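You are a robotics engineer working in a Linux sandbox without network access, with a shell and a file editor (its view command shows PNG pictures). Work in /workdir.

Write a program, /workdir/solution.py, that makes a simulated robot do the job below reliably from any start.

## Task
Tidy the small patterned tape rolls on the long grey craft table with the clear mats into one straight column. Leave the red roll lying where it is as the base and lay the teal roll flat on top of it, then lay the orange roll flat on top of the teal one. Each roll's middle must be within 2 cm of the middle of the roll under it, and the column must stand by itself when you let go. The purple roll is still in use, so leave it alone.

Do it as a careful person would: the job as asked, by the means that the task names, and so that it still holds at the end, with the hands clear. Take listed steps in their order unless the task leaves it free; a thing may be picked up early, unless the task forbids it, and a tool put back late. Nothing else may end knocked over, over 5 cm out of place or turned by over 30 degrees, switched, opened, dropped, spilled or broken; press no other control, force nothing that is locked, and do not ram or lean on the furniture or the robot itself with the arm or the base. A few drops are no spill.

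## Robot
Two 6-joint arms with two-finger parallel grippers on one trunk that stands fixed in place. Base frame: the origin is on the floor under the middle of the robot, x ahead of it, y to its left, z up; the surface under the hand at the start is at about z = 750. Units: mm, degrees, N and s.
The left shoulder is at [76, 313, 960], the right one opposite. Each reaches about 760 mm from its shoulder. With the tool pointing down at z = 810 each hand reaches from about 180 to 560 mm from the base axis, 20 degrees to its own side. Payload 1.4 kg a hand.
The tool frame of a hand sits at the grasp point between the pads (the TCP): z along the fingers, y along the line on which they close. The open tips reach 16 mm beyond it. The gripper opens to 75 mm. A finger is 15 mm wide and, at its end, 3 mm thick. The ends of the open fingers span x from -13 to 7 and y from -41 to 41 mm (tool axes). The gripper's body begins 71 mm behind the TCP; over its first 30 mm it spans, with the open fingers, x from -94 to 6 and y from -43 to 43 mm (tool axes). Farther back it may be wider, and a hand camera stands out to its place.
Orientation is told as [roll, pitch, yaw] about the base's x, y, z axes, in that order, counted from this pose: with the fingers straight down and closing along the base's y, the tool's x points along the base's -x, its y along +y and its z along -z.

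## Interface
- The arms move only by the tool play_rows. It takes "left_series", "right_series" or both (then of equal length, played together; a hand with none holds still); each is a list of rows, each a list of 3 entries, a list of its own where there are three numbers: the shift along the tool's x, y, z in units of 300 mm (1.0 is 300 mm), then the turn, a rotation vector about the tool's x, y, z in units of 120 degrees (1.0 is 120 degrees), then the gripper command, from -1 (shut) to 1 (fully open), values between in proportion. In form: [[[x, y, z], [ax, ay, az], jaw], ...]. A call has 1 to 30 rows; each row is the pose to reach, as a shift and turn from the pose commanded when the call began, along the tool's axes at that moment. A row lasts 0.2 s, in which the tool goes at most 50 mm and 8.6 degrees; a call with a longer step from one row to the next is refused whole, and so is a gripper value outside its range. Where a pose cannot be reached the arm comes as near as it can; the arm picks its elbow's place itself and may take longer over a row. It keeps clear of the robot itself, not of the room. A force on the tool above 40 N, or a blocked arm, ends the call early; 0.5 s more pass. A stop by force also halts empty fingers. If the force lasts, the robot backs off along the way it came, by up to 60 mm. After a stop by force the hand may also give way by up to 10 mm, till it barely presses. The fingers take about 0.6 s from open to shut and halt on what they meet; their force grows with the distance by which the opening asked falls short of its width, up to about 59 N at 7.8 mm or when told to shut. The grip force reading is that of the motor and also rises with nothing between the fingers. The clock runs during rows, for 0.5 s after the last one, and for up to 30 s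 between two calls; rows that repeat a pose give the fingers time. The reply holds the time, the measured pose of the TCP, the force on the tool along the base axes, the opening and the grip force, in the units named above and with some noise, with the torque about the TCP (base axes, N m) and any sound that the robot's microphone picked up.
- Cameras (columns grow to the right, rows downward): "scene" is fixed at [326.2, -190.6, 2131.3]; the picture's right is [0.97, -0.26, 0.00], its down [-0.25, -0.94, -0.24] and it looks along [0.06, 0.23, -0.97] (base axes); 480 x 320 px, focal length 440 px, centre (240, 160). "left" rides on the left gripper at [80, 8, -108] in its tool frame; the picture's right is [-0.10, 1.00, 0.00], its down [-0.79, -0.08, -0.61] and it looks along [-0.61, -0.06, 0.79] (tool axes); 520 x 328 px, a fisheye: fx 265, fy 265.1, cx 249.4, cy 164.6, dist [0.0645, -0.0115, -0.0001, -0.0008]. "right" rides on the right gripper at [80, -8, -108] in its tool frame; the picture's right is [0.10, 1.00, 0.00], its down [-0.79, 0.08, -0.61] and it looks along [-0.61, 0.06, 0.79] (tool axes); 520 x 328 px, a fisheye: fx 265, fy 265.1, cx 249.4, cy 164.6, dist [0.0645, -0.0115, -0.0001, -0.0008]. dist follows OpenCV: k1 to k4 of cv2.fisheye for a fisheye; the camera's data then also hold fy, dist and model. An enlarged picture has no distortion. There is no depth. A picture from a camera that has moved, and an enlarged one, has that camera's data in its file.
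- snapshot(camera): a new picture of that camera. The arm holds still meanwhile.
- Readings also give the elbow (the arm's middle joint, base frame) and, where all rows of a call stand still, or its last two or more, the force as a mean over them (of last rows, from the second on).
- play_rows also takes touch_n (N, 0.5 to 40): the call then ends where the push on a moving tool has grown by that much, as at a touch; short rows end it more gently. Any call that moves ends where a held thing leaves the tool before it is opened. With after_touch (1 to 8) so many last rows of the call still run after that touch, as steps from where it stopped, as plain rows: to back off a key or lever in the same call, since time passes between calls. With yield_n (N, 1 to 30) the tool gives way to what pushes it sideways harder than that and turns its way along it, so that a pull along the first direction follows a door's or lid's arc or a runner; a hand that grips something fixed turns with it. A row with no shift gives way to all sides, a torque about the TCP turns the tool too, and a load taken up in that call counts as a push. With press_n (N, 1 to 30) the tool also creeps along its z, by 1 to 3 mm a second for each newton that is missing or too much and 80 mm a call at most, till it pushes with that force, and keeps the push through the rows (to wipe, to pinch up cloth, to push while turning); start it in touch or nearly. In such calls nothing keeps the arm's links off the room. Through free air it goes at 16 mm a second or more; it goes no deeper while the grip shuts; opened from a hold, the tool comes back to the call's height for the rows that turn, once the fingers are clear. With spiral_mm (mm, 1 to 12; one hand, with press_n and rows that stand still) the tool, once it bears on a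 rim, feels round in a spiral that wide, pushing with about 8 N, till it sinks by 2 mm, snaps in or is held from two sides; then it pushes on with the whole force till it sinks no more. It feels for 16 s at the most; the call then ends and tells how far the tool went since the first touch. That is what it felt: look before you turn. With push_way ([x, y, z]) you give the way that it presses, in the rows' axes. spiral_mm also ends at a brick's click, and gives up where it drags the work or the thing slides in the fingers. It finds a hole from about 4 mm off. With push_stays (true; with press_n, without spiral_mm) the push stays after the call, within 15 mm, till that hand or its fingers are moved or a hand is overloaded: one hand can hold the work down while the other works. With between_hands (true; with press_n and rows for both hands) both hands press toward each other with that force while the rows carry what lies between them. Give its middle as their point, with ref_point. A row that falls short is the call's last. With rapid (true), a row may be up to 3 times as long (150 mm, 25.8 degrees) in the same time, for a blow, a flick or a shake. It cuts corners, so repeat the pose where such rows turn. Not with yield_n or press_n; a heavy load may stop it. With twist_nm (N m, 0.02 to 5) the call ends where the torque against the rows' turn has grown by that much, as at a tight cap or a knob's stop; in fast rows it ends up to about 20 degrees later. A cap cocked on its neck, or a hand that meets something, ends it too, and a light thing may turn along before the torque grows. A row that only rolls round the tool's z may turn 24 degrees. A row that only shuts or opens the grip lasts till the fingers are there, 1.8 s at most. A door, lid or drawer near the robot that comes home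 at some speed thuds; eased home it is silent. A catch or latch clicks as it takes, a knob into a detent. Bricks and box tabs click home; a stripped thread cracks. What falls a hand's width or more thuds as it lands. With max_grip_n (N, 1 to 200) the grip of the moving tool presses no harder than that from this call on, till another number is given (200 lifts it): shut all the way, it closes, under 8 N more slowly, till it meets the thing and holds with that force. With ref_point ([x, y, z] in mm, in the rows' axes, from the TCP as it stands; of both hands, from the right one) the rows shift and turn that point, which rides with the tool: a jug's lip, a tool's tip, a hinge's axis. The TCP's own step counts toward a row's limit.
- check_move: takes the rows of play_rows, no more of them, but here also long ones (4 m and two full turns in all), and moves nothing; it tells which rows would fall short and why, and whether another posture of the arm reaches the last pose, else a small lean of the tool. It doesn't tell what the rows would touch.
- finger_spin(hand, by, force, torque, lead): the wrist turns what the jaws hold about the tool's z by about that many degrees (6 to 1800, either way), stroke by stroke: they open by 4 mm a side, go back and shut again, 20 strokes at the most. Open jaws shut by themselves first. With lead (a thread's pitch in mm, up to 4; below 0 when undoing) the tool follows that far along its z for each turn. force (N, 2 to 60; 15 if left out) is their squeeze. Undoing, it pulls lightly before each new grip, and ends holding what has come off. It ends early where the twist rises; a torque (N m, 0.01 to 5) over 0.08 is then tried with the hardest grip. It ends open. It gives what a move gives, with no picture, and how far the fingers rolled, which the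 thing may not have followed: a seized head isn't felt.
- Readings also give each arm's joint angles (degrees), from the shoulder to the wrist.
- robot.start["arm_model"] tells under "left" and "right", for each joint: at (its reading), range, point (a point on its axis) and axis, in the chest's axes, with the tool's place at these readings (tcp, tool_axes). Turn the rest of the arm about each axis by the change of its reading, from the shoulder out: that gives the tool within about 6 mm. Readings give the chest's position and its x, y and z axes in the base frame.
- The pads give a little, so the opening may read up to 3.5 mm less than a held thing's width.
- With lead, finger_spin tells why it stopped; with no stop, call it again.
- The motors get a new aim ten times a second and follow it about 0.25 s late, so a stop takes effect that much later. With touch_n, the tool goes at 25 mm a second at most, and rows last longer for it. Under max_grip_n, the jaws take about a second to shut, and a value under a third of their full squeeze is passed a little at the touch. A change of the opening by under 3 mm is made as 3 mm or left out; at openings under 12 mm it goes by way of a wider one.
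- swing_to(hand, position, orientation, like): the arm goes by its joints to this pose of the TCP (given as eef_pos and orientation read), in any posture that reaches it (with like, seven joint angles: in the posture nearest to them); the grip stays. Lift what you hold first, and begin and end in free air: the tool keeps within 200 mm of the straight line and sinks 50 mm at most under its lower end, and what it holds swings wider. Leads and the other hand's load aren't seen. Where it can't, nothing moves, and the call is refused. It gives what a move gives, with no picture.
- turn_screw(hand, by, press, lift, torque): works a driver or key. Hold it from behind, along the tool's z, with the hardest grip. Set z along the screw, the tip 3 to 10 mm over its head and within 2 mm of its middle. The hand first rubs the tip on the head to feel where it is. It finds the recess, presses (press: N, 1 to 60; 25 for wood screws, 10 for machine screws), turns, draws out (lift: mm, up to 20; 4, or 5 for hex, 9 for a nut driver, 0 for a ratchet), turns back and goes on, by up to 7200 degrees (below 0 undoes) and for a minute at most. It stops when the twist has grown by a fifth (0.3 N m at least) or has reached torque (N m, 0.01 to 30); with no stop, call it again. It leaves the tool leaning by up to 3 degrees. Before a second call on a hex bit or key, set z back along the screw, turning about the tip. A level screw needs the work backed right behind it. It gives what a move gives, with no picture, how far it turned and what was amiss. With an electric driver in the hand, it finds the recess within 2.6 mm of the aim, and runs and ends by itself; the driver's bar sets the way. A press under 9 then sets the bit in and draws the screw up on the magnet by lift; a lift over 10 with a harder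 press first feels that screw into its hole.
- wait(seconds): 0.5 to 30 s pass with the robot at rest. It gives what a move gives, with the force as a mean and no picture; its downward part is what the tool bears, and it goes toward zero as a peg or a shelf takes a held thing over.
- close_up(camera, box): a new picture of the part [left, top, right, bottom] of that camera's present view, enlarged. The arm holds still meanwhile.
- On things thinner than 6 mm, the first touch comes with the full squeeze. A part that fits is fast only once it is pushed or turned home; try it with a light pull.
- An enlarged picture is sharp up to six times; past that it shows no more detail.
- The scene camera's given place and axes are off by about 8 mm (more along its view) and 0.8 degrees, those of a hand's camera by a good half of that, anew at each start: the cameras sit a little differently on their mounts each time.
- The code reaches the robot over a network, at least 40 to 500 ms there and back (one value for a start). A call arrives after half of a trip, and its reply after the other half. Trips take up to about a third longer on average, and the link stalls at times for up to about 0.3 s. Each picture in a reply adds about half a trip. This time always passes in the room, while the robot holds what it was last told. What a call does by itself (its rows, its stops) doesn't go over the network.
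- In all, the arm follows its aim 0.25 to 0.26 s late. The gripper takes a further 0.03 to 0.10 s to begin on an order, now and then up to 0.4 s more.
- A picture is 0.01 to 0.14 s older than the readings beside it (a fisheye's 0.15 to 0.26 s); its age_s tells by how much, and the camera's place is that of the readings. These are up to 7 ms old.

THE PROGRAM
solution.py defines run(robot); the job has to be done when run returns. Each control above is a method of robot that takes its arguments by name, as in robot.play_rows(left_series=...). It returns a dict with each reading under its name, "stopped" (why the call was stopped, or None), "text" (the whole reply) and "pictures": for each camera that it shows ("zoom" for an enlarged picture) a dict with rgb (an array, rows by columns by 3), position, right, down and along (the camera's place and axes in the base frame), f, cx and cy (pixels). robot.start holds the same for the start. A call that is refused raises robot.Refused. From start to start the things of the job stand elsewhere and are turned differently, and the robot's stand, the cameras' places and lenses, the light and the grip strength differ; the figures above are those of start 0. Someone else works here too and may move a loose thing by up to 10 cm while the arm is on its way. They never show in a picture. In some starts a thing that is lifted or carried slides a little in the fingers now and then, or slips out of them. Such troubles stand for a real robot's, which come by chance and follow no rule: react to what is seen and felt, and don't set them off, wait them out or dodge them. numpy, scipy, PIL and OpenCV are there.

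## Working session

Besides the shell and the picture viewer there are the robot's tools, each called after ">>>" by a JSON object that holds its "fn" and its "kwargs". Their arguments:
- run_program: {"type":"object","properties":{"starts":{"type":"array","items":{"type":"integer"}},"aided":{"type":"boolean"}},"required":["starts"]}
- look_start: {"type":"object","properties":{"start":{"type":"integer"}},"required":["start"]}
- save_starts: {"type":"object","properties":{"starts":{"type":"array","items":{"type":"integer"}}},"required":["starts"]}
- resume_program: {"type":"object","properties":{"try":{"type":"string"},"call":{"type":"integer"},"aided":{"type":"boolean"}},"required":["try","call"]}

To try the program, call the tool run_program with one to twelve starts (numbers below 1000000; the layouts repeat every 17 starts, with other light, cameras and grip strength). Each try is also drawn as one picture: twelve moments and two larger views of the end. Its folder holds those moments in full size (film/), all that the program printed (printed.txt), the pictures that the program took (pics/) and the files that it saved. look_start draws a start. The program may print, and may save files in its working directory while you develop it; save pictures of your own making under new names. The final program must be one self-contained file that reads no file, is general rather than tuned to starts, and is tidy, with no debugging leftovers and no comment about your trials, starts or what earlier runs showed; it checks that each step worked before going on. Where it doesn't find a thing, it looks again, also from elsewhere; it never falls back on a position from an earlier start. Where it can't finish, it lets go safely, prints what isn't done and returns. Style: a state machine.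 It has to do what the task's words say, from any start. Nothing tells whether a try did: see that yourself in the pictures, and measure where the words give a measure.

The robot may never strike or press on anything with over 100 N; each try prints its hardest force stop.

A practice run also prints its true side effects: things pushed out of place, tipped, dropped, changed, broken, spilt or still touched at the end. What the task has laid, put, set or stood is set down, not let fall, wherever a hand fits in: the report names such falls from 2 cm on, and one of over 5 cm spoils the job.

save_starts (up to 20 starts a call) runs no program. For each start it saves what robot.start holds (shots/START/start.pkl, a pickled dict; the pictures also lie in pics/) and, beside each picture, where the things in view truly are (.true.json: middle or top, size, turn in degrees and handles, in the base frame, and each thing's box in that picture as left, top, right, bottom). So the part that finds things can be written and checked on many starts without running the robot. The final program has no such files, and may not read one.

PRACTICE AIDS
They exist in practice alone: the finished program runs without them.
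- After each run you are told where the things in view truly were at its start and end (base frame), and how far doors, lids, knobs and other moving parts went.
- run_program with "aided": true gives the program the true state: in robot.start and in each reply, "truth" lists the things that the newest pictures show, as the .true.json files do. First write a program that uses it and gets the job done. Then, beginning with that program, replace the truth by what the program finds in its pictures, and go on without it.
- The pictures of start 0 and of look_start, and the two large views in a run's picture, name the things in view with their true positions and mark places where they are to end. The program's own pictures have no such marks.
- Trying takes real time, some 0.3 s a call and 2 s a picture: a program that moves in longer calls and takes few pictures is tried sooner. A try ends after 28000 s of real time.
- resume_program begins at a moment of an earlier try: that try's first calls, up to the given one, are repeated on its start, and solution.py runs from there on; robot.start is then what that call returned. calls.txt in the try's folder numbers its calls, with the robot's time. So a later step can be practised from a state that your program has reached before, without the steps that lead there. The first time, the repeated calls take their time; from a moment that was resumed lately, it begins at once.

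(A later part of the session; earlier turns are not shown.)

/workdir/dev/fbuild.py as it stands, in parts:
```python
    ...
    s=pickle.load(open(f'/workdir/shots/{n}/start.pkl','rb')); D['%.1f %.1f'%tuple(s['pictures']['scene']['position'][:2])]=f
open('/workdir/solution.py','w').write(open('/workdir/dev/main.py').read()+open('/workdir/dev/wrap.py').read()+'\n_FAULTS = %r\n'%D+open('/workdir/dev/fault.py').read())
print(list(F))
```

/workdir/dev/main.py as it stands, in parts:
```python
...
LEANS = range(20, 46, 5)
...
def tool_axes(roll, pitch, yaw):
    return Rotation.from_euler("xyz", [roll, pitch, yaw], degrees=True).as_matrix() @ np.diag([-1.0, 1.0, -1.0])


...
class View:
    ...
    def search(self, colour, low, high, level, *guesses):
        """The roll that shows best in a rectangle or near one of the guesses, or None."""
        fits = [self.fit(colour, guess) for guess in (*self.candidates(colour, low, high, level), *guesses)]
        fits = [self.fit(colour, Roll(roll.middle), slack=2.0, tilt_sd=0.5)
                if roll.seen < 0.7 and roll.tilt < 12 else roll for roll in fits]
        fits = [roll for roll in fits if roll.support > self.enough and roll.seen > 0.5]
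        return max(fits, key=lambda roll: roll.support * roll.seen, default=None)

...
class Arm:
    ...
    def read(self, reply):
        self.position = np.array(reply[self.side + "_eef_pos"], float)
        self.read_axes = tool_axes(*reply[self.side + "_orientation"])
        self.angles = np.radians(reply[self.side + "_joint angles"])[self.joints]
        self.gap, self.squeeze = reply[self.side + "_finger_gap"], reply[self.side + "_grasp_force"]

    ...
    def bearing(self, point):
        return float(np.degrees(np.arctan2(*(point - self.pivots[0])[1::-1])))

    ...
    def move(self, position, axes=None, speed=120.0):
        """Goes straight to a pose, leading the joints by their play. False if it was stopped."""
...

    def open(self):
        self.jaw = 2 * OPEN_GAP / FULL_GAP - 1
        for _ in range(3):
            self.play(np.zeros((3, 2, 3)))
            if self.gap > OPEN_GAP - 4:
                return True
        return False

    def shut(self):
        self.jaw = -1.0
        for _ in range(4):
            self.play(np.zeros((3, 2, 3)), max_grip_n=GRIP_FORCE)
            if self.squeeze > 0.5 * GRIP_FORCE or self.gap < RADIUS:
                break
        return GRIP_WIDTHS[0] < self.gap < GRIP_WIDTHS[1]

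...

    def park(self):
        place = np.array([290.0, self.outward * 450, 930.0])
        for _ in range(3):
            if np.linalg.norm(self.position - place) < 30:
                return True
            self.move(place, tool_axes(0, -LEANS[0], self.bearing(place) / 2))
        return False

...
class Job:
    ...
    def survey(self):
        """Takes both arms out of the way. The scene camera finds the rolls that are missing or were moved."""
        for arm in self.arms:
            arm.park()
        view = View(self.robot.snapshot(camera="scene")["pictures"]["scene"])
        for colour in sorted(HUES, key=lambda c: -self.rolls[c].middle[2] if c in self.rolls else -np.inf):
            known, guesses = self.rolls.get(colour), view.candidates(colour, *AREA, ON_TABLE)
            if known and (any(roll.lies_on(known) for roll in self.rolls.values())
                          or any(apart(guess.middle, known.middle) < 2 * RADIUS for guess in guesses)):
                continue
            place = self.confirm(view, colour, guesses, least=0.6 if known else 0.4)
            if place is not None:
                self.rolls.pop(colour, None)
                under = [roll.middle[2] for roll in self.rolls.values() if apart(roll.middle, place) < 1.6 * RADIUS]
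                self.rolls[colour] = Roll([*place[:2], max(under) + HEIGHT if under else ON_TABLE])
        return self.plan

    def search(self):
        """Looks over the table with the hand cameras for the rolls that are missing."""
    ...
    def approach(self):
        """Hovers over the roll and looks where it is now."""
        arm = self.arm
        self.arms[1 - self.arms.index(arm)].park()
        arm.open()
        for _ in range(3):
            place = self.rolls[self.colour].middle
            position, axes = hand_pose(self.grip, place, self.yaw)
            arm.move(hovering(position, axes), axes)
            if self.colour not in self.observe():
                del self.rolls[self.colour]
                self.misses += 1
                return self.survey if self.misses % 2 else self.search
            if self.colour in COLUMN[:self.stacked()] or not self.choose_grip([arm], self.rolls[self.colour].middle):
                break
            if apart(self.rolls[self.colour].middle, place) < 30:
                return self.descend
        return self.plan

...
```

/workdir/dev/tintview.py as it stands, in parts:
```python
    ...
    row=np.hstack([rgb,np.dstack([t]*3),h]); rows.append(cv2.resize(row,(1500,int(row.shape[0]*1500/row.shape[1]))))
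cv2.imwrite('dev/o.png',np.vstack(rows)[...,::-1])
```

>>> {"fn": "run_program", "kwargs": {"starts": [45,53,49,37,38,40,51,52], "aided": true}}

```text
start 45: the program ran to its end; ended at 298 s after 167 calls; force stops 0; side effects: none; picture: runs/029_start45/film.png
truly, at the start (base frame, mm): washi tape middle [597.0, 234.0, 759.0], turned -160.0 degrees; washi tape middle [540.0, 50.0, 759.0], turned -90.0 degrees; washi tape middle [519.0, -69.0, 759.0], turned 102.0 degrees; washi tape middle [741.0, 175.0, 759.0], turned -179.0 degrees; craft mat middle [552.0, 55.0, 751.0], turned -91.0 degrees
truly, at the end (base frame, mm): washi tape middle [562.0, 37.0, 770.0], turned -176.0 degrees; washi tape middle [540.0, 50.0, 759.0], turned -90.0 degrees; washi tape middle [519.0, -69.0, 759.0], turned 102.0 degrees; washi tape middle [741.0, 175.0, 759.0], turned -179.0 degrees; craft mat middle [532.0, -772.0, 751.0], turned -91.0 degrees
faults [('drop', 'touch_down', 'teal', (-22, 0, 18))]
Not done: teal and orange not stacked, because too many attempts failed.
survey plan approach descend take carry centre <drop> lost survey plan approach survey plan approach descend back_off plan approach search plan approach descend back_off plan approach descend back_off plan approach descend back_off plan approach descend back_off plan approach descend back_off plan approach descend back_off plan approach descend back_off plan approach descend back_off plan approach descend back_off plan approach descend back_off plan approach descend back_off plan approach survey plan finish

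start 53: the program ran to its end; ended at 200 s after 94 calls; force stops 0; side effects: none; picture: runs/029_start53/film.png
truly, at the start (base frame, mm): washi tape middle [466.0, 88.0, 759.0], turned 33.0 degrees; washi tape middle [590.0, 0.0, 759.0], turned -90.0 degrees; washi tape middle [441.0, -242.0, 759.0], turned -179.0 degrees; washi tape middle [666.0, 113.0, 759.0], turned -148.0 degrees; craft mat middle [602.0, 5.0, 751.0], turned -91.0 degrees
truly, at the end (base frame, mm): washi tape middle [613.0, 2.0, 771.0], turned 41.0 degrees; washi tape middle [590.0, 1.0, 759.0], turned -90.0 degrees; washi tape middle [441.0, -242.0, 759.0], turned -179.0 degrees; washi tape middle [666.0, 113.0, 759.0], turned -148.0 degrees
faults [('drop', 'touch_down', 'teal', (-25, 10, 18))]
Not done: teal and orange not stacked, because no camera shows the teal roll.
survey plan approach descend take carry centre <drop> lost survey plan approach descend take back_off plan approach descend back_off plan approach descend back_off plan approach survey plan approach search finish

start 49: the program ran to its end; ended at 157 s after 81 calls; force stops 0; side effects: none; picture: runs/029_start49/film.png
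truly, at the start (base frame, mm): washi tape middle [387.0, 247.0, 759.0], turned -126.0 degrees; washi tape middle [540.0, 0.0, 759.0], turned -90.0 degrees; washi tape middle [619.0, -80.0, 759.0], turned -128.0 degrees; washi tape middle [728.0, 89.0, 759.0], turned -49.0 degrees; craft mat middle [552.0, 5.0, 751.0], turned -91.0 degrees
truly, at the end (base frame, mm): washi tape middle [539.0, -2.0, 774.0], turned -154.0 degrees; washi tape middle [540.0, 0.0, 759.0], turned -90.0 degrees; washi tape middle [587.0, -12.0, 773.0], turned -102.0 degrees; washi tape middle [728.0, 89.0, 759.0], turned -49.0 degrees
faults [('drop', 'touch_down', 'orange', (-22, -22, 20))]
Not done: orange not stacked, because no camera shows the orange roll.
survey plan approach descend take carry centre touch_down release inspect survey plan approach descend take carry centre <drop> lost survey plan search finish

start 37: the program ran to its end; ended at 126 s after 69 calls; force stops 0; side effects: none; picture: runs/029_start37/film.png
truly, at the start (base frame, mm): washi tape middle [437.0, 63.0, 759.0], turned -149.0 degrees; washi tape middle [540.0, 0.0, 759.0], turned -90.0 degrees; washi tape middle [460.0, -283.0, 759.0], turned 27.0 degrees; washi tape middle [591.0, 100.0, 759.0], turned 106.0 degrees; craft mat middle [552.0, 5.0, 751.0], turned -91.0 degrees
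truly, at the end (base frame, mm): washi tape middle [542.0, 0.0, 774.0], turned -161.0 degrees; washi tape middle [540.0, 0.0, 759.0], turned -90.0 degrees; washi tape middle [544.0, 2.0, 789.0], turned 57.0 degrees; washi tape middle [591.0, 100.0, 759.0], turned 106.0 degrees
truly, parts that move: paint carousel tray turns from 0 (shut) to 360 (open) degrees: -0 at the start, -0 to -0 on the way, -0 at the end
faults [('shift', 'approach', 'teal', (['teal'], (70, -65)))]
Done: teal lies on red and orange on teal.
survey plan <shift> approach survey plan approach descend take carry centre touch_down release inspect survey plan approach descend take carry centre touch_down release inspect survey plan finish

start 38: the program ran to its end; ended at 85 s after 63 calls; force stops 0; side effects: none; picture: runs/029_start38/film.png
truly, at the start (base frame, mm): washi tape middle [512.0, 76.0, 759.0], turned -48.0 degrees; washi tape middle [490.0, 0.0, 759.0], turned -90.0 degrees; washi tape middle [483.0, -230.0, 759.0], turned 12.0 degrees; washi tape middle [679.0, -77.0, 759.0], turned 7.0 degrees; craft mat middle [502.0, 5.0, 751.0], turned -91.0 degrees
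truly, at the end (base frame, mm): washi tape middle [490.0, 0.0, 774.0], turned -54.0 degrees; washi tape middle [490.0, 0.0, 759.0], turned -90.0 degrees; washi tape middle [496.0, 5.0, 789.0], turned 42.0 degrees; washi tape middle [679.0, -77.0, 759.0], turned 7.0 degrees
faults [('shift', 'carry', 'orange', (['red', 'teal'], (-60, 70)))]
Done: teal lies on red and orange on teal.
survey plan approach descend take carry centre touch_down release inspect survey plan approach descend take <shift> carry centre touch_down release [!59 ["right hand out of reach, approached as far as the arm can: row 2 (ro] inspect survey plan finish

start 40: the program ran to its end; ended at 152 s after 82 calls; force stops 0; side effects: none; picture: runs/029_start40/film.png
truly, at the start (base frame, mm): washi tape middle [385.0, 149.0, 759.0], turned 90.0 degrees; washi tape middle [540.0, -50.0, 759.0], turned -90.0 degrees; washi tape middle [472.0, -76.0, 759.0], turned -89.0 degrees; washi tape middle [673.0, 90.0, 759.0], turned 111.0 degrees; craft mat middle [552.0, -45.0, 751.0], turned -91.0 degrees
truly, at the end (base frame, mm): washi tape middle [537.0, -46.0, 774.0], turned 66.0 degrees; washi tape middle [541.0, -50.0, 759.0], turned -90.0 degrees; washi tape middle [536.0, -47.0, 789.0], turned -91.0 degrees; washi tape middle [673.0, 90.0, 759.0], turned 111.0 degrees
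faults [('relay', 'plan', None, None)]
Done: teal lies on red and orange on teal.
survey <relay> plan approach descend take set_aside release inspect survey plan approach descend take carry centre touch_down release inspect survey plan approach descend take carry centre touch_down release inspect survey plan finish

start 51: the program ran to its end; ended at 96 s after 51 calls; force stops 0; side effects: none; picture: runs/029_start51/film.png
truly, at the start (base frame, mm): washi tape middle [522.0, 330.0, 759.0], turned 145.0 degrees; washi tape middle [540.0, 50.0, 759.0], turned -90.0 degrees; washi tape middle [436.0, -209.0, 759.0], turned -2.0 degrees; washi tape middle [750.0, 175.0, 759.0], turned -64.0 degrees; craft mat middle [552.0, 55.0, 751.0], turned -91.0 degrees
truly, at the end (base frame, mm): washi tape middle [543.0, 46.0, 774.0], turned 112.0 degrees; washi tape middle [540.0, 50.0, 759.0], turned -90.0 degrees; washi tape middle [436.0, -209.0, 759.0], turned -2.0 degrees; washi tape middle [750.0, 175.0, 759.0], turned -64.0 degrees; craft mat middle [532.0, -772.0, 751.0], turned -91.0 degrees
faults [('gone', 'survey', None, ['orange'])]
Not done: orange not stacked, because no camera shows the orange roll.
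<gone> survey plan approach descend take carry centre touch_down release inspect survey plan search finish

start 52: the program ran to its end; ended at 96 s after 63 calls; force stops 0; side effects: none; picture: runs/029_start52/film.png
truly, at the start (base frame, mm): washi tape middle [561.0, 182.0, 759.0], turned 136.0 degrees; washi tape middle [490.0, 50.0, 759.0], turned -90.0 degrees; washi tape middle [401.0, -158.0, 759.0], turned 106.0 degrees; washi tape middle [667.0, -60.0, 759.0], turned -92.0 degrees; craft mat middle [502.0, 55.0, 751.0], turned -91.0 degrees; scrap tub middle [630.0, 780.0, 790.0], turned -90.0 degrees
truly, at the end (base frame, mm): washi tape middle [489.0, 50.0, 774.0], turned 118.0 degrees; washi tape middle [490.0, 50.0, 759.0], turned -90.0 degrees; washi tape middle [490.0, 50.0, 789.0], turned 129.0 degrees; washi tape middle [667.0, -60.0, 759.0], turned -92.0 degrees; craft mat middle [482.0, -772.0, 751.0], turned -91.0 degrees
faults [('shift', 'descend', 'orange', (['orange'], (-40, -50)))]
Done: teal lies on red and orange on teal.
survey plan approach descend take carry centre touch_down release inspect survey plan approach <shift> descend back_off plan approach descend take carry centre touch_down release inspect survey plan finish
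```

```bash
cd /workdir && python3 - <<'EOF'
p='dev/main.py'
s=open(p).read()
def rep(a,b,n=1):
    global s
    assert s.count(a)==n,(a,s.count(a))
    s=s.replace(a,b)
rep('''        self.arms[1 - self.arms.index(arm)].park()
        arm.open()
''','''        if not (self.arms[1 - self.arms.index(arm)].park() and arm.open()):
            return self.plan
''')
rep('''        for arm in self.arms:
            arm.park()
        return self.report
''','''        for arm in self.arms:
            if not arm.park():
                print(f"Not done: the {arm.side} hand didn't get to its resting place.")
        return self.report
''')
rep('''    def open(self):
''','''    def open(self):
        """Opens the fingers wide enough for a roll. False if they don't get there."""
''')
rep('''    def shut(self):
''','''    def shut(self):
        """Shuts the fingers gently. True if they halt at a roll's width."""
''')
rep('''    def park(self):
''','''    def park(self):
        """Goes to the side, out of the way of the other arm and of the scene camera. False if it can't."""
''')
rep('''        for _ in range(3):
            if np.linalg.norm(self.position - place) < 30:
                return True
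            self.move(place, tool_axes(0, -LEANS[0], self.bearing(place) / 2))
        return False
''','''        for _ in range(3):
            if np.linalg.norm(self.position - place) > 30:
                self.move(place, tool_axes(0, -LEANS[0], self.bearing(place) / 2))
        return np.linalg.norm(self.position - place) <= 30
''')
open(p,'w').write(s)
EOF
cp dev/main.py solution.py; cp dev/main.py dev/main_v6.py; awk 'length>119' solution.py; grep -n "open(\|pickle\|print(" solution.py; python3 - <<'EOF'
import ast,re
s=open('/workdir/solution.py').read(); t=ast.parse(s)
names=[n.name for n in ast.walk(t) if isinstance(n,ast.FunctionDef)]+[x.id for n in t.body if isinstance(n,ast.Assign) for tg in n.targets for x in ast.walk(tg) if isinstance(x,ast.Name)]
print('unused',[n for n in names if len(re.findall(r'\b'+n+r'\b',s))<2])
EOF
sed -n '/---- states/,$p' solution.py | sed -n '60,240p'; md5sum solution.py
```

```text
377:    def open(self):
530:            print(f"Not done: {' and '.join(left)} not stacked, because {self.trouble}.")
532:            print("Done: teal lies on red and orange on teal.")
728:            arm.open()
766:        if not (self.arms[1 - self.arms.index(arm)].park() and arm.open()):
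819:        arm.open()
927:        if not self.arm.open():
944:                print(f"Not done: the {arm.side} hand didn't get to its resting place.")
unused []

    def approach(self):
        """Hovers over the roll and looks where it is now."""
        arm = self.arm
        if not (self.arms[1 - self.arms.index(arm)].park() and arm.open()):
            return self.plan
        for _ in range(3):
            place = self.rolls[self.colour].middle
            position, axes = hand_pose(self.grip, place, self.yaw)
            arm.move(hovering(position, axes), axes)
            if self.colour not in self.observe():
                del self.rolls[self.colour]
                self.misses += 1
                return self.survey if self.misses % 2 else self.search
            if self.colour in COLUMN[:self.stacked()] or not self.choose_grip([arm], self.rolls[self.colour].middle):
                break
            if apart(self.rolls[self.colour].middle, place) < 30:
                return self.descend
        return self.plan

    def descend(self):
        """Brings the open fingers down round the roll, in steps that are each checked."""
        arm = self.arm
        piled = any(self.rolls[self.colour].lies_on(roll) for roll in self.others())
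        last = 3.5 if piled else 0          # so that the fingertips don't pinch the roll underneath
        for height, tolerance in ((45, 8.0), (24, 4.0), (last, 3.5)):
            for _ in range(4):
                went = self.steer(self.grip, self.rolls[self.colour].middle + height * UP, speed=60)
                if not went or self.colour not in self.observe(close=True):
                    return self.back_off
                place = self.rolls[self.colour].middle
                miss = arm.position + arm.axes @ GRIP_POINT - place - height * UP
                room = clearance(*hand_pose(self.grip, place, self.yaw), self.neighbours(place))
                if np.hypot(*miss[:2]) > 20 or room < 0 or (height == last and miss[2] > 8):
                    return self.back_off
                if np.hypot(*miss[:2]) < tolerance and (height > last or abs(miss[2]) < 2.5):
                    break
            else:
                return self.back_off
        return self.take

    def back_off(self):
        """The grasp can't go on as planned: the hand withdraws for a new attempt."""
        self.arm.setbacks += 1
        self.withdraw()
        return self.plan

    def take(self):
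        """Shuts the fingers and checks that they have the roll across its middle."""
        arm = self.arm
        if arm.shut():
            self.held = self.rolls[self.colour].moved(arm.axes.T, arm.position, np.zeros(3))
            self.held.middle[1] = 0
            if self.colour in self.observe(close=True):
                self.carries = 0
                return self.carry if self.base else self.set_aside
        self.held = None
        arm.open()
        return self.back_off

    def carry(self):
        """Carries the roll to the side of the column, where it doesn't hide it, and looks where that is now."""
        arm = self.arm
        self.carries += 1
        level = self.lift_clear(ON_TABLE + HEIGHT * COLUMN.index(self.colour))
        if not arm.holds():
            return self.lost
        heading = self.best_yaw(arm, self.held, self.goal(), 0)
        if not heading or self.carries > MOST_CARRIES or not self.sits_well():
            return self.set_aside
        position, axes = hand_pose(self.held, np.r_[self.goal()[:2], level], heading[1])
        sides = sorted((position + side * axes[:, 1] for side in (-60, 60)), key=lambda p: apart(p, arm.position))
        for place in (*sides, *(sides - 60 * unit(axes[:, 0] * [1, 1, 0])), position):
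            if arm.solve(place, axes) is None:
                continue
            arm.move(place, axes, speed=100)
            if not arm.holds():
                return self.lost
            seen = self.observe()
            if self.colour not in seen:
                return self.set_aside
            if self.base in seen:
                heading = self.best_yaw(arm, self.held, self.goal(), 0)
                if not heading or not self.sits_well() or COLUMN[self.stacked() - 1] != self.base:
                    return self.set_aside
                self.yaw = heading[1]
                return self.centre
        del self.rolls[self.base]
        return self.set_aside

    def centre(self):
        """Centres the roll just over the column, in steps that are each checked."""
        self.lift_clear()
        for height, tolerance in ((CARRY_GAP, 7.0), (10, 4.5)):
            for _ in range(2):
                went = self.steer(self.held, self.goal() + height * UP, speed=50)
                if not self.arm.holds():
                    return self.lost
                if not went or not {self.colour, self.base} <= self.observe(close=True):
                    return self.carry
                roll = self.rolls[self.colour]
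                if apart(roll.middle, self.goal()) > 20 or roll.tilt > 10:
                    return self.carry
                if apart(roll.middle, self.goal()) < tolerance and roll.tilt < 4:
                    break
        return self.touch_down

    def touch_down(self):
        """Lowers the roll the last bit, till it is seen or felt to rest on the column."""
        arm = self.arm
        for step in range(4):
            way = self.goal() - self.rolls[self.colour].middle - 1.5 * UP
            if step:
                way[:2] = 0         # sideways it would drag the column along
            height = arm.position[2]
            arm.move(arm.position + way, speed=30)
            if not arm.holds():
                return self.lost
            self.observe(close=True)
            miss = self.rolls[self.colour].middle - self.goal()
            blocked = step and height - arm.position[2] < -0.3 * way[2]
            if np.hypot(*miss[:2]) > (WELL_PLACED if self.carries < 2 else STILL_GOOD) or (blocked and miss[2] > 5):
                break
            if blocked or miss[2] < 1.5:
                return self.release
        return self.carry

    def set_aside(self):
        """Lays the roll on a free spot of the table, lowering it till the hand sinks no more."""
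        arm = self.arm
        if self.base:
            arm.setbacks += 1
        self.base, self.held = None, self.held or self.grip
        level = self.lift_clear()
        for spot in self.free_spots():
            heading = arm.holds() and self.is_free(spot) and self.best_yaw(arm, self.grip, spot, 3)
            if heading:
                self.yaw = heading[1]
                self.steer(self.grip, np.r_[spot[:2], level], speed=100)
                self.observe()
                if self.is_free(spot):
                    break
        while arm.holds() and arm.position[2] > TABLE - 10:
            height = arm.position[2]
            drop = max(8.0, (height - TABLE) / 2 - 10)
            arm.move(arm.position - drop * UP, speed=40)
            if height - arm.position[2] < 0.3 * drop:
                break
        if not arm.holds():
            return self.lost
        self.observe(close=True)
        return self.release

    def lost(self):
        """The roll has slipped. Unless the fingers catch it again, it has to be found anew."""
        self.arm.shut()
        if self.arm.holds():
            return self.set_aside
        self.held = None
        del self.rolls[self.colour]
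        self.withdraw()
        return self.survey

    def release(self):
        """Opens the fingers and lifts them straight off."""
        if not self.arm.open():
            self.trouble = "the fingers don't open"
            return self.report
        self.held = None
        self.withdraw()
        return self.inspect

    def inspect(self):
        """Measures how the roll lies by itself."""
        if self.colour not in self.observe(close=True) and self.colour not in self.observe():
            del self.rolls[self.colour]
        return self.survey

    def finish(self):
        """Takes both hands clear."""
        for arm in self.arms:
1d57979c29b9ed1bfe0a94653e181f44  solution.py
```

>>> {"fn": "run_program", "kwargs": {"starts": [200,201,202,203,204,205,206,207,208,209,210,211]}}

```text
start 200: the program ran to its end; ended at 92 s after 59 calls; force stops 0; side effects: none; picture: runs/030_start200/film.png
truly, at the start (base frame, mm): washi tape middle [364.0, 166.0, 759.0], turned 81.0 degrees; washi tape middle [540.0, 0.0, 759.0], turned -90.0 degrees; washi tape middle [630.0, -185.0, 759.0], turned -28.0 degrees; washi tape middle [692.0, 105.0, 759.0], turned -132.0 degrees; craft mat middle [552.0, 5.0, 751.0], turned -91.0 degrees
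truly, at the end (base frame, mm): washi tape middle [544.0, -3.0, 774.0], turned 83.0 degrees; washi tape middle [540.0, 0.0, 759.0], turned -90.0 degrees; washi tape middle [544.0, -1.0, 789.0], turned -6.0 degrees; washi tape middle [692.0, 105.0, 759.0], turned -132.0 degrees
Done: teal lies on red and orange on teal.

start 201: the program ran to its end; ended at 82 s after 57 calls; force stops 0; side effects: none; picture: runs/030_start201/film.png
truly, at the start (base frame, mm): washi tape middle [338.0, 13.0, 759.0], turned 160.0 degrees; washi tape middle [490.0, -50.0, 759.0], turned -90.0 degrees; washi tape middle [519.0, -130.0, 759.0], turned -133.0 degrees; washi tape middle [702.0, -1.0, 759.0], turned 110.0 degrees; craft mat middle [502.0, -45.0, 751.0], turned -91.0 degrees
truly, at the end (base frame, mm): washi tape middle [487.0, -52.0, 774.0], turned 154.0 degrees; washi tape middle [490.0, -50.0, 759.0], turned -90.0 degrees; washi tape middle [485.0, -51.0, 789.0], turned -123.0 degrees; washi tape middle [702.0, -1.0, 759.0], turned 110.0 degrees; scrap tub middle [630.0, 680.0, 790.0], turned -90.0 degrees; paint bottle middle [721.0, -417.0, 817.0], turned 87.0 degrees; paint bottle middle [725.0, -457.0, 817.0], turned -4.0 degrees
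Done: teal lies on red and orange on teal.

start 202: the program ran to its end; ended at 86 s after 57 calls; force stops 0; side effects: none; picture: runs/030_start202/film.png
truly, at the start (base frame, mm): washi tape middle [387.0, 247.0, 759.0], turned -126.0 degrees; washi tape middle [540.0, 0.0, 759.0], turned -90.0 degrees; washi tape middle [619.0, -80.0, 759.0], turned -128.0 degrees; washi tape middle [728.0, 89.0, 759.0], turned -49.0 degrees; craft mat middle [552.0, 5.0, 751.0], turned -91.0 degrees
truly, at the end (base frame, mm): washi tape middle [538.0, -2.0, 774.0], turned -154.0 degrees; washi tape middle [540.0, 0.0, 759.0], turned -90.0 degrees; washi tape middle [539.0, 0.0, 789.0], turned -117.0 degrees; washi tape middle [728.0, 89.0, 759.0], turned -49.0 degrees
truly, parts that move: paint carousel tray turns from 0 (shut) to 360 (open) degrees: -0 at the start, -0 to -0 on the way, -0 at the end
Done: teal lies on red and orange on teal.

start 203: the program ran to its end; ended at 93 s after 57 calls; force stops 0; side effects: none; picture: runs/030_start203/film.png
truly, at the start (base frame, mm): washi tape middle [521.0, 171.0, 759.0], turned 88.0 degrees; washi tape middle [540.0, 0.0, 759.0], turned -90.0 degrees; washi tape middle [417.0, -105.0, 759.0], turned -25.0 degrees; washi tape middle [749.0, 54.0, 759.0], turned 114.0 degrees; craft mat middle [552.0, 5.0, 751.0], turned -91.0 degrees
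truly, at the end (base frame, mm): washi tape middle [540.0, -1.0, 774.0], turned 84.0 degrees; washi tape middle [540.0, 0.0, 759.0], turned -90.0 degrees; washi tape middle [541.0, 0.0, 789.0], turned -9.0 degrees; washi tape middle [749.0, 54.0, 759.0], turned 114.0 degrees
Done: teal lies on red and orange on teal.

start 204: the program ran to its end; ended at 96 s after 62 calls; force stops 0; side effects: none; picture: runs/030_start204/film.png
truly, at the start (base frame, mm): washi tape middle [522.0, 330.0, 759.0], turned 145.0 degrees; washi tape middle [540.0, 50.0, 759.0], turned -90.0 degrees; washi tape middle [436.0, -209.0, 759.0], turned -2.0 degrees; washi tape middle [750.0, 175.0, 759.0], turned -64.0 degrees; craft mat middle [552.0, 55.0, 751.0], turned -91.0 degrees
truly, at the end (base frame, mm): washi tape middle [541.0, 50.0, 774.0], turned 112.0 degrees; washi tape middle [541.0, 50.0, 759.0], turned -90.0 degrees; washi tape middle [547.0, 55.0, 789.0], turned 19.0 degrees; washi tape middle [750.0, 175.0, 759.0], turned -64.0 degrees; craft mat middle [532.0, -772.0, 751.0], turned -91.0 degrees
truly, parts that move: paint carousel tray turns from 0 (shut) to 360 (open) degrees: -0 at the start, -0 to -0 on the way, -0 at the end
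Done: teal lies on red and orange on teal.

start 205: the program ran to its end; ended at 120 s after 85 calls; force stops 0; side effects: none; picture: runs/030_start205/film.png
truly, at the start (base frame, mm): washi tape middle [561.0, 182.0, 759.0], turned 136.0 degrees; washi tape middle [490.0, 50.0, 759.0], turned -90.0 degrees; washi tape middle [401.0, -158.0, 759.0], turned 106.0 degrees; washi tape middle [667.0, -60.0, 759.0], turned -92.0 degrees; craft mat middle [502.0, 55.0, 751.0], turned -91.0 degrees; scrap tub middle [630.0, 780.0, 790.0], turned -90.0 degrees
truly, at the end (base frame, mm): washi tape middle [491.0, 48.0, 774.0], turned 118.0 degrees; washi tape middle [490.0, 50.0, 759.0], turned -90.0 degrees; washi tape middle [492.0, 49.0, 789.0], turned 89.0 degrees; washi tape middle [667.0, -60.0, 759.0], turned -92.0 degrees; craft mat middle [482.0, -772.0, 751.0], turned -91.0 degrees
Done: teal lies on red and orange on teal.

start 206: the program ran to its end; ended at 90 s after 57 calls; force stops 0; side effects: none; picture: runs/030_start206/film.png
truly, at the start (base frame, mm): washi tape middle [466.0, 88.0, 759.0], turned 33.0 degrees; washi tape middle [590.0, 0.0, 759.0], turned -90.0 degrees; washi tape middle [441.0, -242.0, 759.0], turned -179.0 degrees; washi tape middle [666.0, 113.0, 759.0], turned -148.0 degrees; craft mat middle [602.0, 5.0, 751.0], turned -91.0 degrees
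truly, at the end (base frame, mm): washi tape middle [590.0, 1.0, 774.0], turned 34.0 degrees; washi tape middle [590.0, 0.0, 759.0], turned -90.0 degrees; washi tape middle [591.0, 3.0, 789.0], turned -151.0 degrees; washi tape middle [666.0, 113.0, 759.0], turned -148.0 degrees
Done: teal lies on red and orange on teal.

start 207: the program ran to its end; ended at 107 s after 66 calls; force stops 0; side effects: none; picture: runs/030_start207/film.png
truly, at the start (base frame, mm): washi tape middle [437.0, 63.0, 759.0], turned -149.0 degrees; washi tape middle [540.0, 0.0, 759.0], turned -90.0 degrees; washi tape middle [460.0, -283.0, 759.0], turned 27.0 degrees; washi tape middle [591.0, 100.0, 759.0], turned 106.0 degrees; craft mat middle [552.0, 5.0, 751.0], turned -91.0 degrees
truly, at the end (base frame, mm): washi tape middle [541.0, -1.0, 774.0], turned -151.0 degrees; washi tape middle [540.0, 0.0, 759.0], turned -90.0 degrees; washi tape middle [541.0, 1.0, 789.0], turned 57.0 degrees; washi tape middle [591.0, 100.0, 759.0], turned 106.0 degrees
truly, parts that move: paint carousel tray turns from 0 (shut) to 360 (open) degrees: -0 at the start, -0 to -0 on the way, -0 at the end
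Done: teal lies on red and orange on teal.

start 208: the program ran to its end; ended at 86 s after 57 calls; force stops 0; side effects: none; picture: runs/030_start208/film.png
truly, at the start (base frame, mm): washi tape middle [512.0, 76.0, 759.0], turned -48.0 degrees; washi tape middle [490.0, 0.0, 759.0], turned -90.0 degrees; washi tape middle [483.0, -230.0, 759.0], turned 12.0 degrees; washi tape middle [679.0, -77.0, 759.0], turned 7.0 degrees; craft mat middle [502.0, 5.0, 751.0], turned -91.0 degrees
truly, at the end (base frame, mm): washi tape middle [493.0, -5.0, 774.0], turned -55.0 degrees; washi tape middle [490.0, 0.0, 759.0], turned -90.0 degrees; washi tape middle [496.0, -8.0, 789.0], turned 32.0 degrees; washi tape middle [679.0, -77.0, 759.0], turned 7.0 degrees
Done: teal lies on red and orange on teal.

start 209: the program ran to its end; ended at 87 s after 57 calls; force stops 0; side effects: none; picture: runs/030_start209/film.png
truly, at the start (base frame, mm): washi tape middle [528.0, 176.0, 759.0], turned 175.0 degrees; washi tape middle [540.0, 50.0, 759.0], turned -90.0 degrees; washi tape middle [424.0, -29.0, 759.0], turned 8.0 degrees; washi tape middle [583.0, -23.0, 759.0], turned 132.0 degrees; craft mat middle [552.0, 55.0, 751.0], turned -91.0 degrees
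truly, at the end (base frame, mm): washi tape middle [542.0, 48.0, 774.0], turned 153.0 degrees; washi tape middle [540.0, 50.0, 759.0], turned -90.0 degrees; washi tape middle [543.0, 49.0, 789.0], turned 32.0 degrees; washi tape middle [583.0, -23.0, 759.0], turned 132.0 degrees; craft mat middle [532.0, -772.0, 751.0], turned -91.0 degrees
Done: teal lies on red and orange on teal.

start 210: the program ran to its end; ended at 114 s after 59 calls; force stops 0; side effects: none; picture: runs/030_start210/film.png
truly, at the start (base frame, mm): washi tape middle [385.0, 149.0, 759.0], turned 90.0 degrees; washi tape middle [540.0, -50.0, 759.0], turned -90.0 degrees; washi tape middle [472.0, -76.0, 759.0], turned -89.0 degrees; washi tape middle [673.0, 90.0, 759.0], turned 111.0 degrees; craft mat middle [552.0, -45.0, 751.0], turned -91.0 degrees
truly, at the end (base frame, mm): washi tape middle [540.0, -50.0, 774.0], turned 63.0 degrees; washi tape middle [540.0, -50.0, 759.0], turned -90.0 degrees; washi tape middle [540.0, -50.0, 789.0], turned -90.0 degrees; washi tape middle [673.0, 90.0, 759.0], turned 111.0 degrees
Done: teal lies on red and orange on teal.

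start 211: the program ran to its end; ended at 108 s after 57 calls; force stops 0; side effects: none; picture: runs/030_start211/film.png
truly, at the start (base frame, mm): washi tape middle [409.0, 123.0, 759.0], turned 170.0 degrees; washi tape middle [490.0, -50.0, 759.0], turned -90.0 degrees; washi tape middle [412.0, -74.0, 759.0], turned 166.0 degrees; washi tape middle [691.0, 67.0, 759.0], turned -119.0 degrees; craft mat middle [502.0, -45.0, 751.0], turned -91.0 degrees
truly, at the end (base frame, mm): washi tape middle [489.0, -50.0, 774.0], turned 149.0 degrees; washi tape middle [490.0, -50.0, 759.0], turned -90.0 degrees; washi tape middle [490.0, -49.0, 789.0], turned 151.0 degrees; washi tape middle [691.0, 67.0, 759.0], turned -119.0 degrees
Done: teal lies on red and orange on teal.
```

```bash
cd /workdir && ls runs/030_start205; grep -il "left the tool\|thud\|stopped" runs/030_*/calls.txt; cut -c1-170 runs/030_start205/calls.txt | sed -n '40,75p'
```

```text
calls.txt
film
film.png
pics
printed.txt
solution.py
40 54.7 s play_rows
41 54.8 s close_up
42 57.5 s play_rows
43 57.6 s close_up
44 59.7 s play_rows
45 62.7 s play_rows
46 62.8 s snapshot
47 66.0 s play_rows
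48 66.2 s snapshot
49 68.3 s play_rows
50 69.5 s play_rows
51 70.7 s play_rows
52 72.5 s play_rows
53 73.7 s play_rows
54 73.8 s close_up
55 76.2 s play_rows
56 78.0 s play_rows
57 79.2 s play_rows
58 79.3 s close_up
59 84.8 s play_rows
60 85.0 s snapshot
61 86.6 s play_rows
62 91.4 s play_rows
63 91.5 s snapshot
64 93.5 s play_rows
65 93.6 s close_up
66 95.3 s play_rows
67 95.5 s close_up
68 97.2 s play_rows
69 97.3 s close_up
70 100.3 s play_rows
71 100.4 s close_up
72 102.8 s play_rows
73 104.2 s play_rows
74 104.3 s snapshot
75 106.9 s play_rows
```

View /workdir/runs/030_start205/film.png

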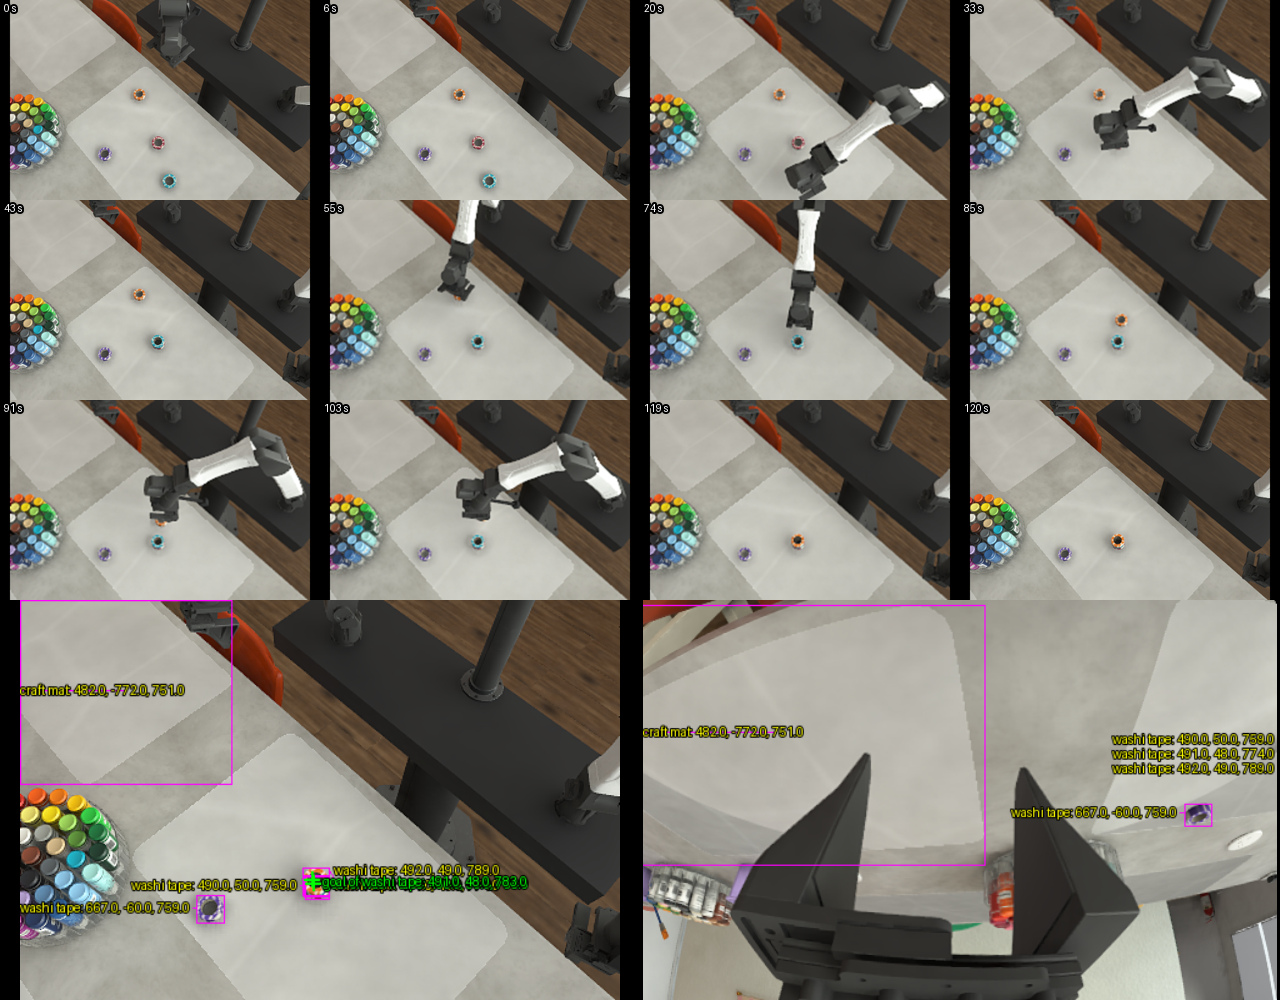

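```bash
cd /workdir && ls runs/030_start205/pics/*.png | sed -n '22,32p' | xargs -n1 basename | tr '\n' ' '; echo; python3 - <<'EOF'
import glob,cv2,numpy as np,re
def seq(r): return ' '.join({'play_rows':'m','close_up':'Z','snapshot':'S','wait':'w'}[l.split()[3]] for l in open(r+'/calls.txt') if len(l.split())>3 and l.split()[0].isdigit()).replace(' ','')
for r in sorted(glob.glob('runs/030_*')): print(r[5:],seq(r))
P=sorted(glob.glob('runs/030_start205/pics/*.png'))
sel=[p for p in P if re.search(r'/0(4[8-9]|5\d|6[0-9])_(zoom|right)',p)]
print(sel)
ims=[cv2.resize(cv2.imread(p),(400,400) if 'zoom' in p else (634,400)) for p in sel[:6]]
row=lambda x:np.pad(np.hstack(x),((0,0),(0,1700-sum(i.shape[1] for i in x)),(0,0)))
cv2.imwrite('dev/o.png',np.vstack([row(ims[:3]),row(ims[3:6])]))
EOF
```

```text
046_zoom.png 049_zoom.png 051_zoom.png 055_right.png 057_right.png 065_zoom.png 070_zoom.png 073_scene.png 077_left.png 079_zoom.png 081_zoom.png 
030_start200 mmSZZZZmmSmZmZmZmZmmSmZmZmZwZmmZmSmmSmZmZmZmZmmSmZmZmZmmZmS
030_start201 mmSZZZZmmSmZmZmZmZmmSmZmZmZmmZmSmmSmZmZmZmZmmSmZmZmZmmZmS
030_start202 mmSZZZZmmSmZmZmZmZmmSmZmZmZmmZmSmmSmZmZmZmZmmSmZmZmZmmZmS
030_start203 mmSZZZZmmSmZmZmZmZmmSmZmZmZmmZmSmmSmZmZmZmZmmSmZmZmZmmZmS
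030_start204 mmSZZZZmmSmZmZmZmZmmSmZmZmZmmZmSmmSmZmZmZmZmmSmmZmZmZmZmZmmZmS
030_start205 mmSZZZZmmSmZmZmZmZmmSmZmZmZmmZmSmmSmZmZmZmZmmSmSmmmmmZmmmZmSmmSmZmZmZmZmmSmZmZmZmmZmS
030_start206 mmSZZZZmmSmZmZmZmZmmSmZmZmZmmZmSmmSmZmZmZmZmmSmZmZmZmmZmS
030_start207 mmSZZZZmmSmZmZmZmZmmSmZmZmZmmZmSmmSmZmZmZmZmmSmZmZmZmmSmZmZmZmmZmS
030_start208 mmSZZZZmmSmZmZmZmZmmSmZmZmZmmZmSmmSmZmZmZmZmmSmZmZmZmmZmS
030_start209 mmSZZZZmmSmZmZmZmZmmSmZmZmZmmZmSmmSmZmZmZmZmmSmZmZmZmmZmS
030_start210 mmSZZZZmmSmZmZmZmZmmSmZmZmZmmZmSmmSmZmZmZmZmmSmZmZmZmZmmZmS
030_start211 mmSZZZZmmSmZmZmZmZmmSmZmZmZmmZmSmmSmZmZmZmZmmSmZmZmZmmZmS
['runs/030_start205/pics/049_zoom.png', 'runs/030_start205/pics/051_zoom.png', 'runs/030_start205/pics/055_right.png', 'runs/030_start205/pics/057_right.png', 'runs/030_start205/pics/065_zoom.png']
```

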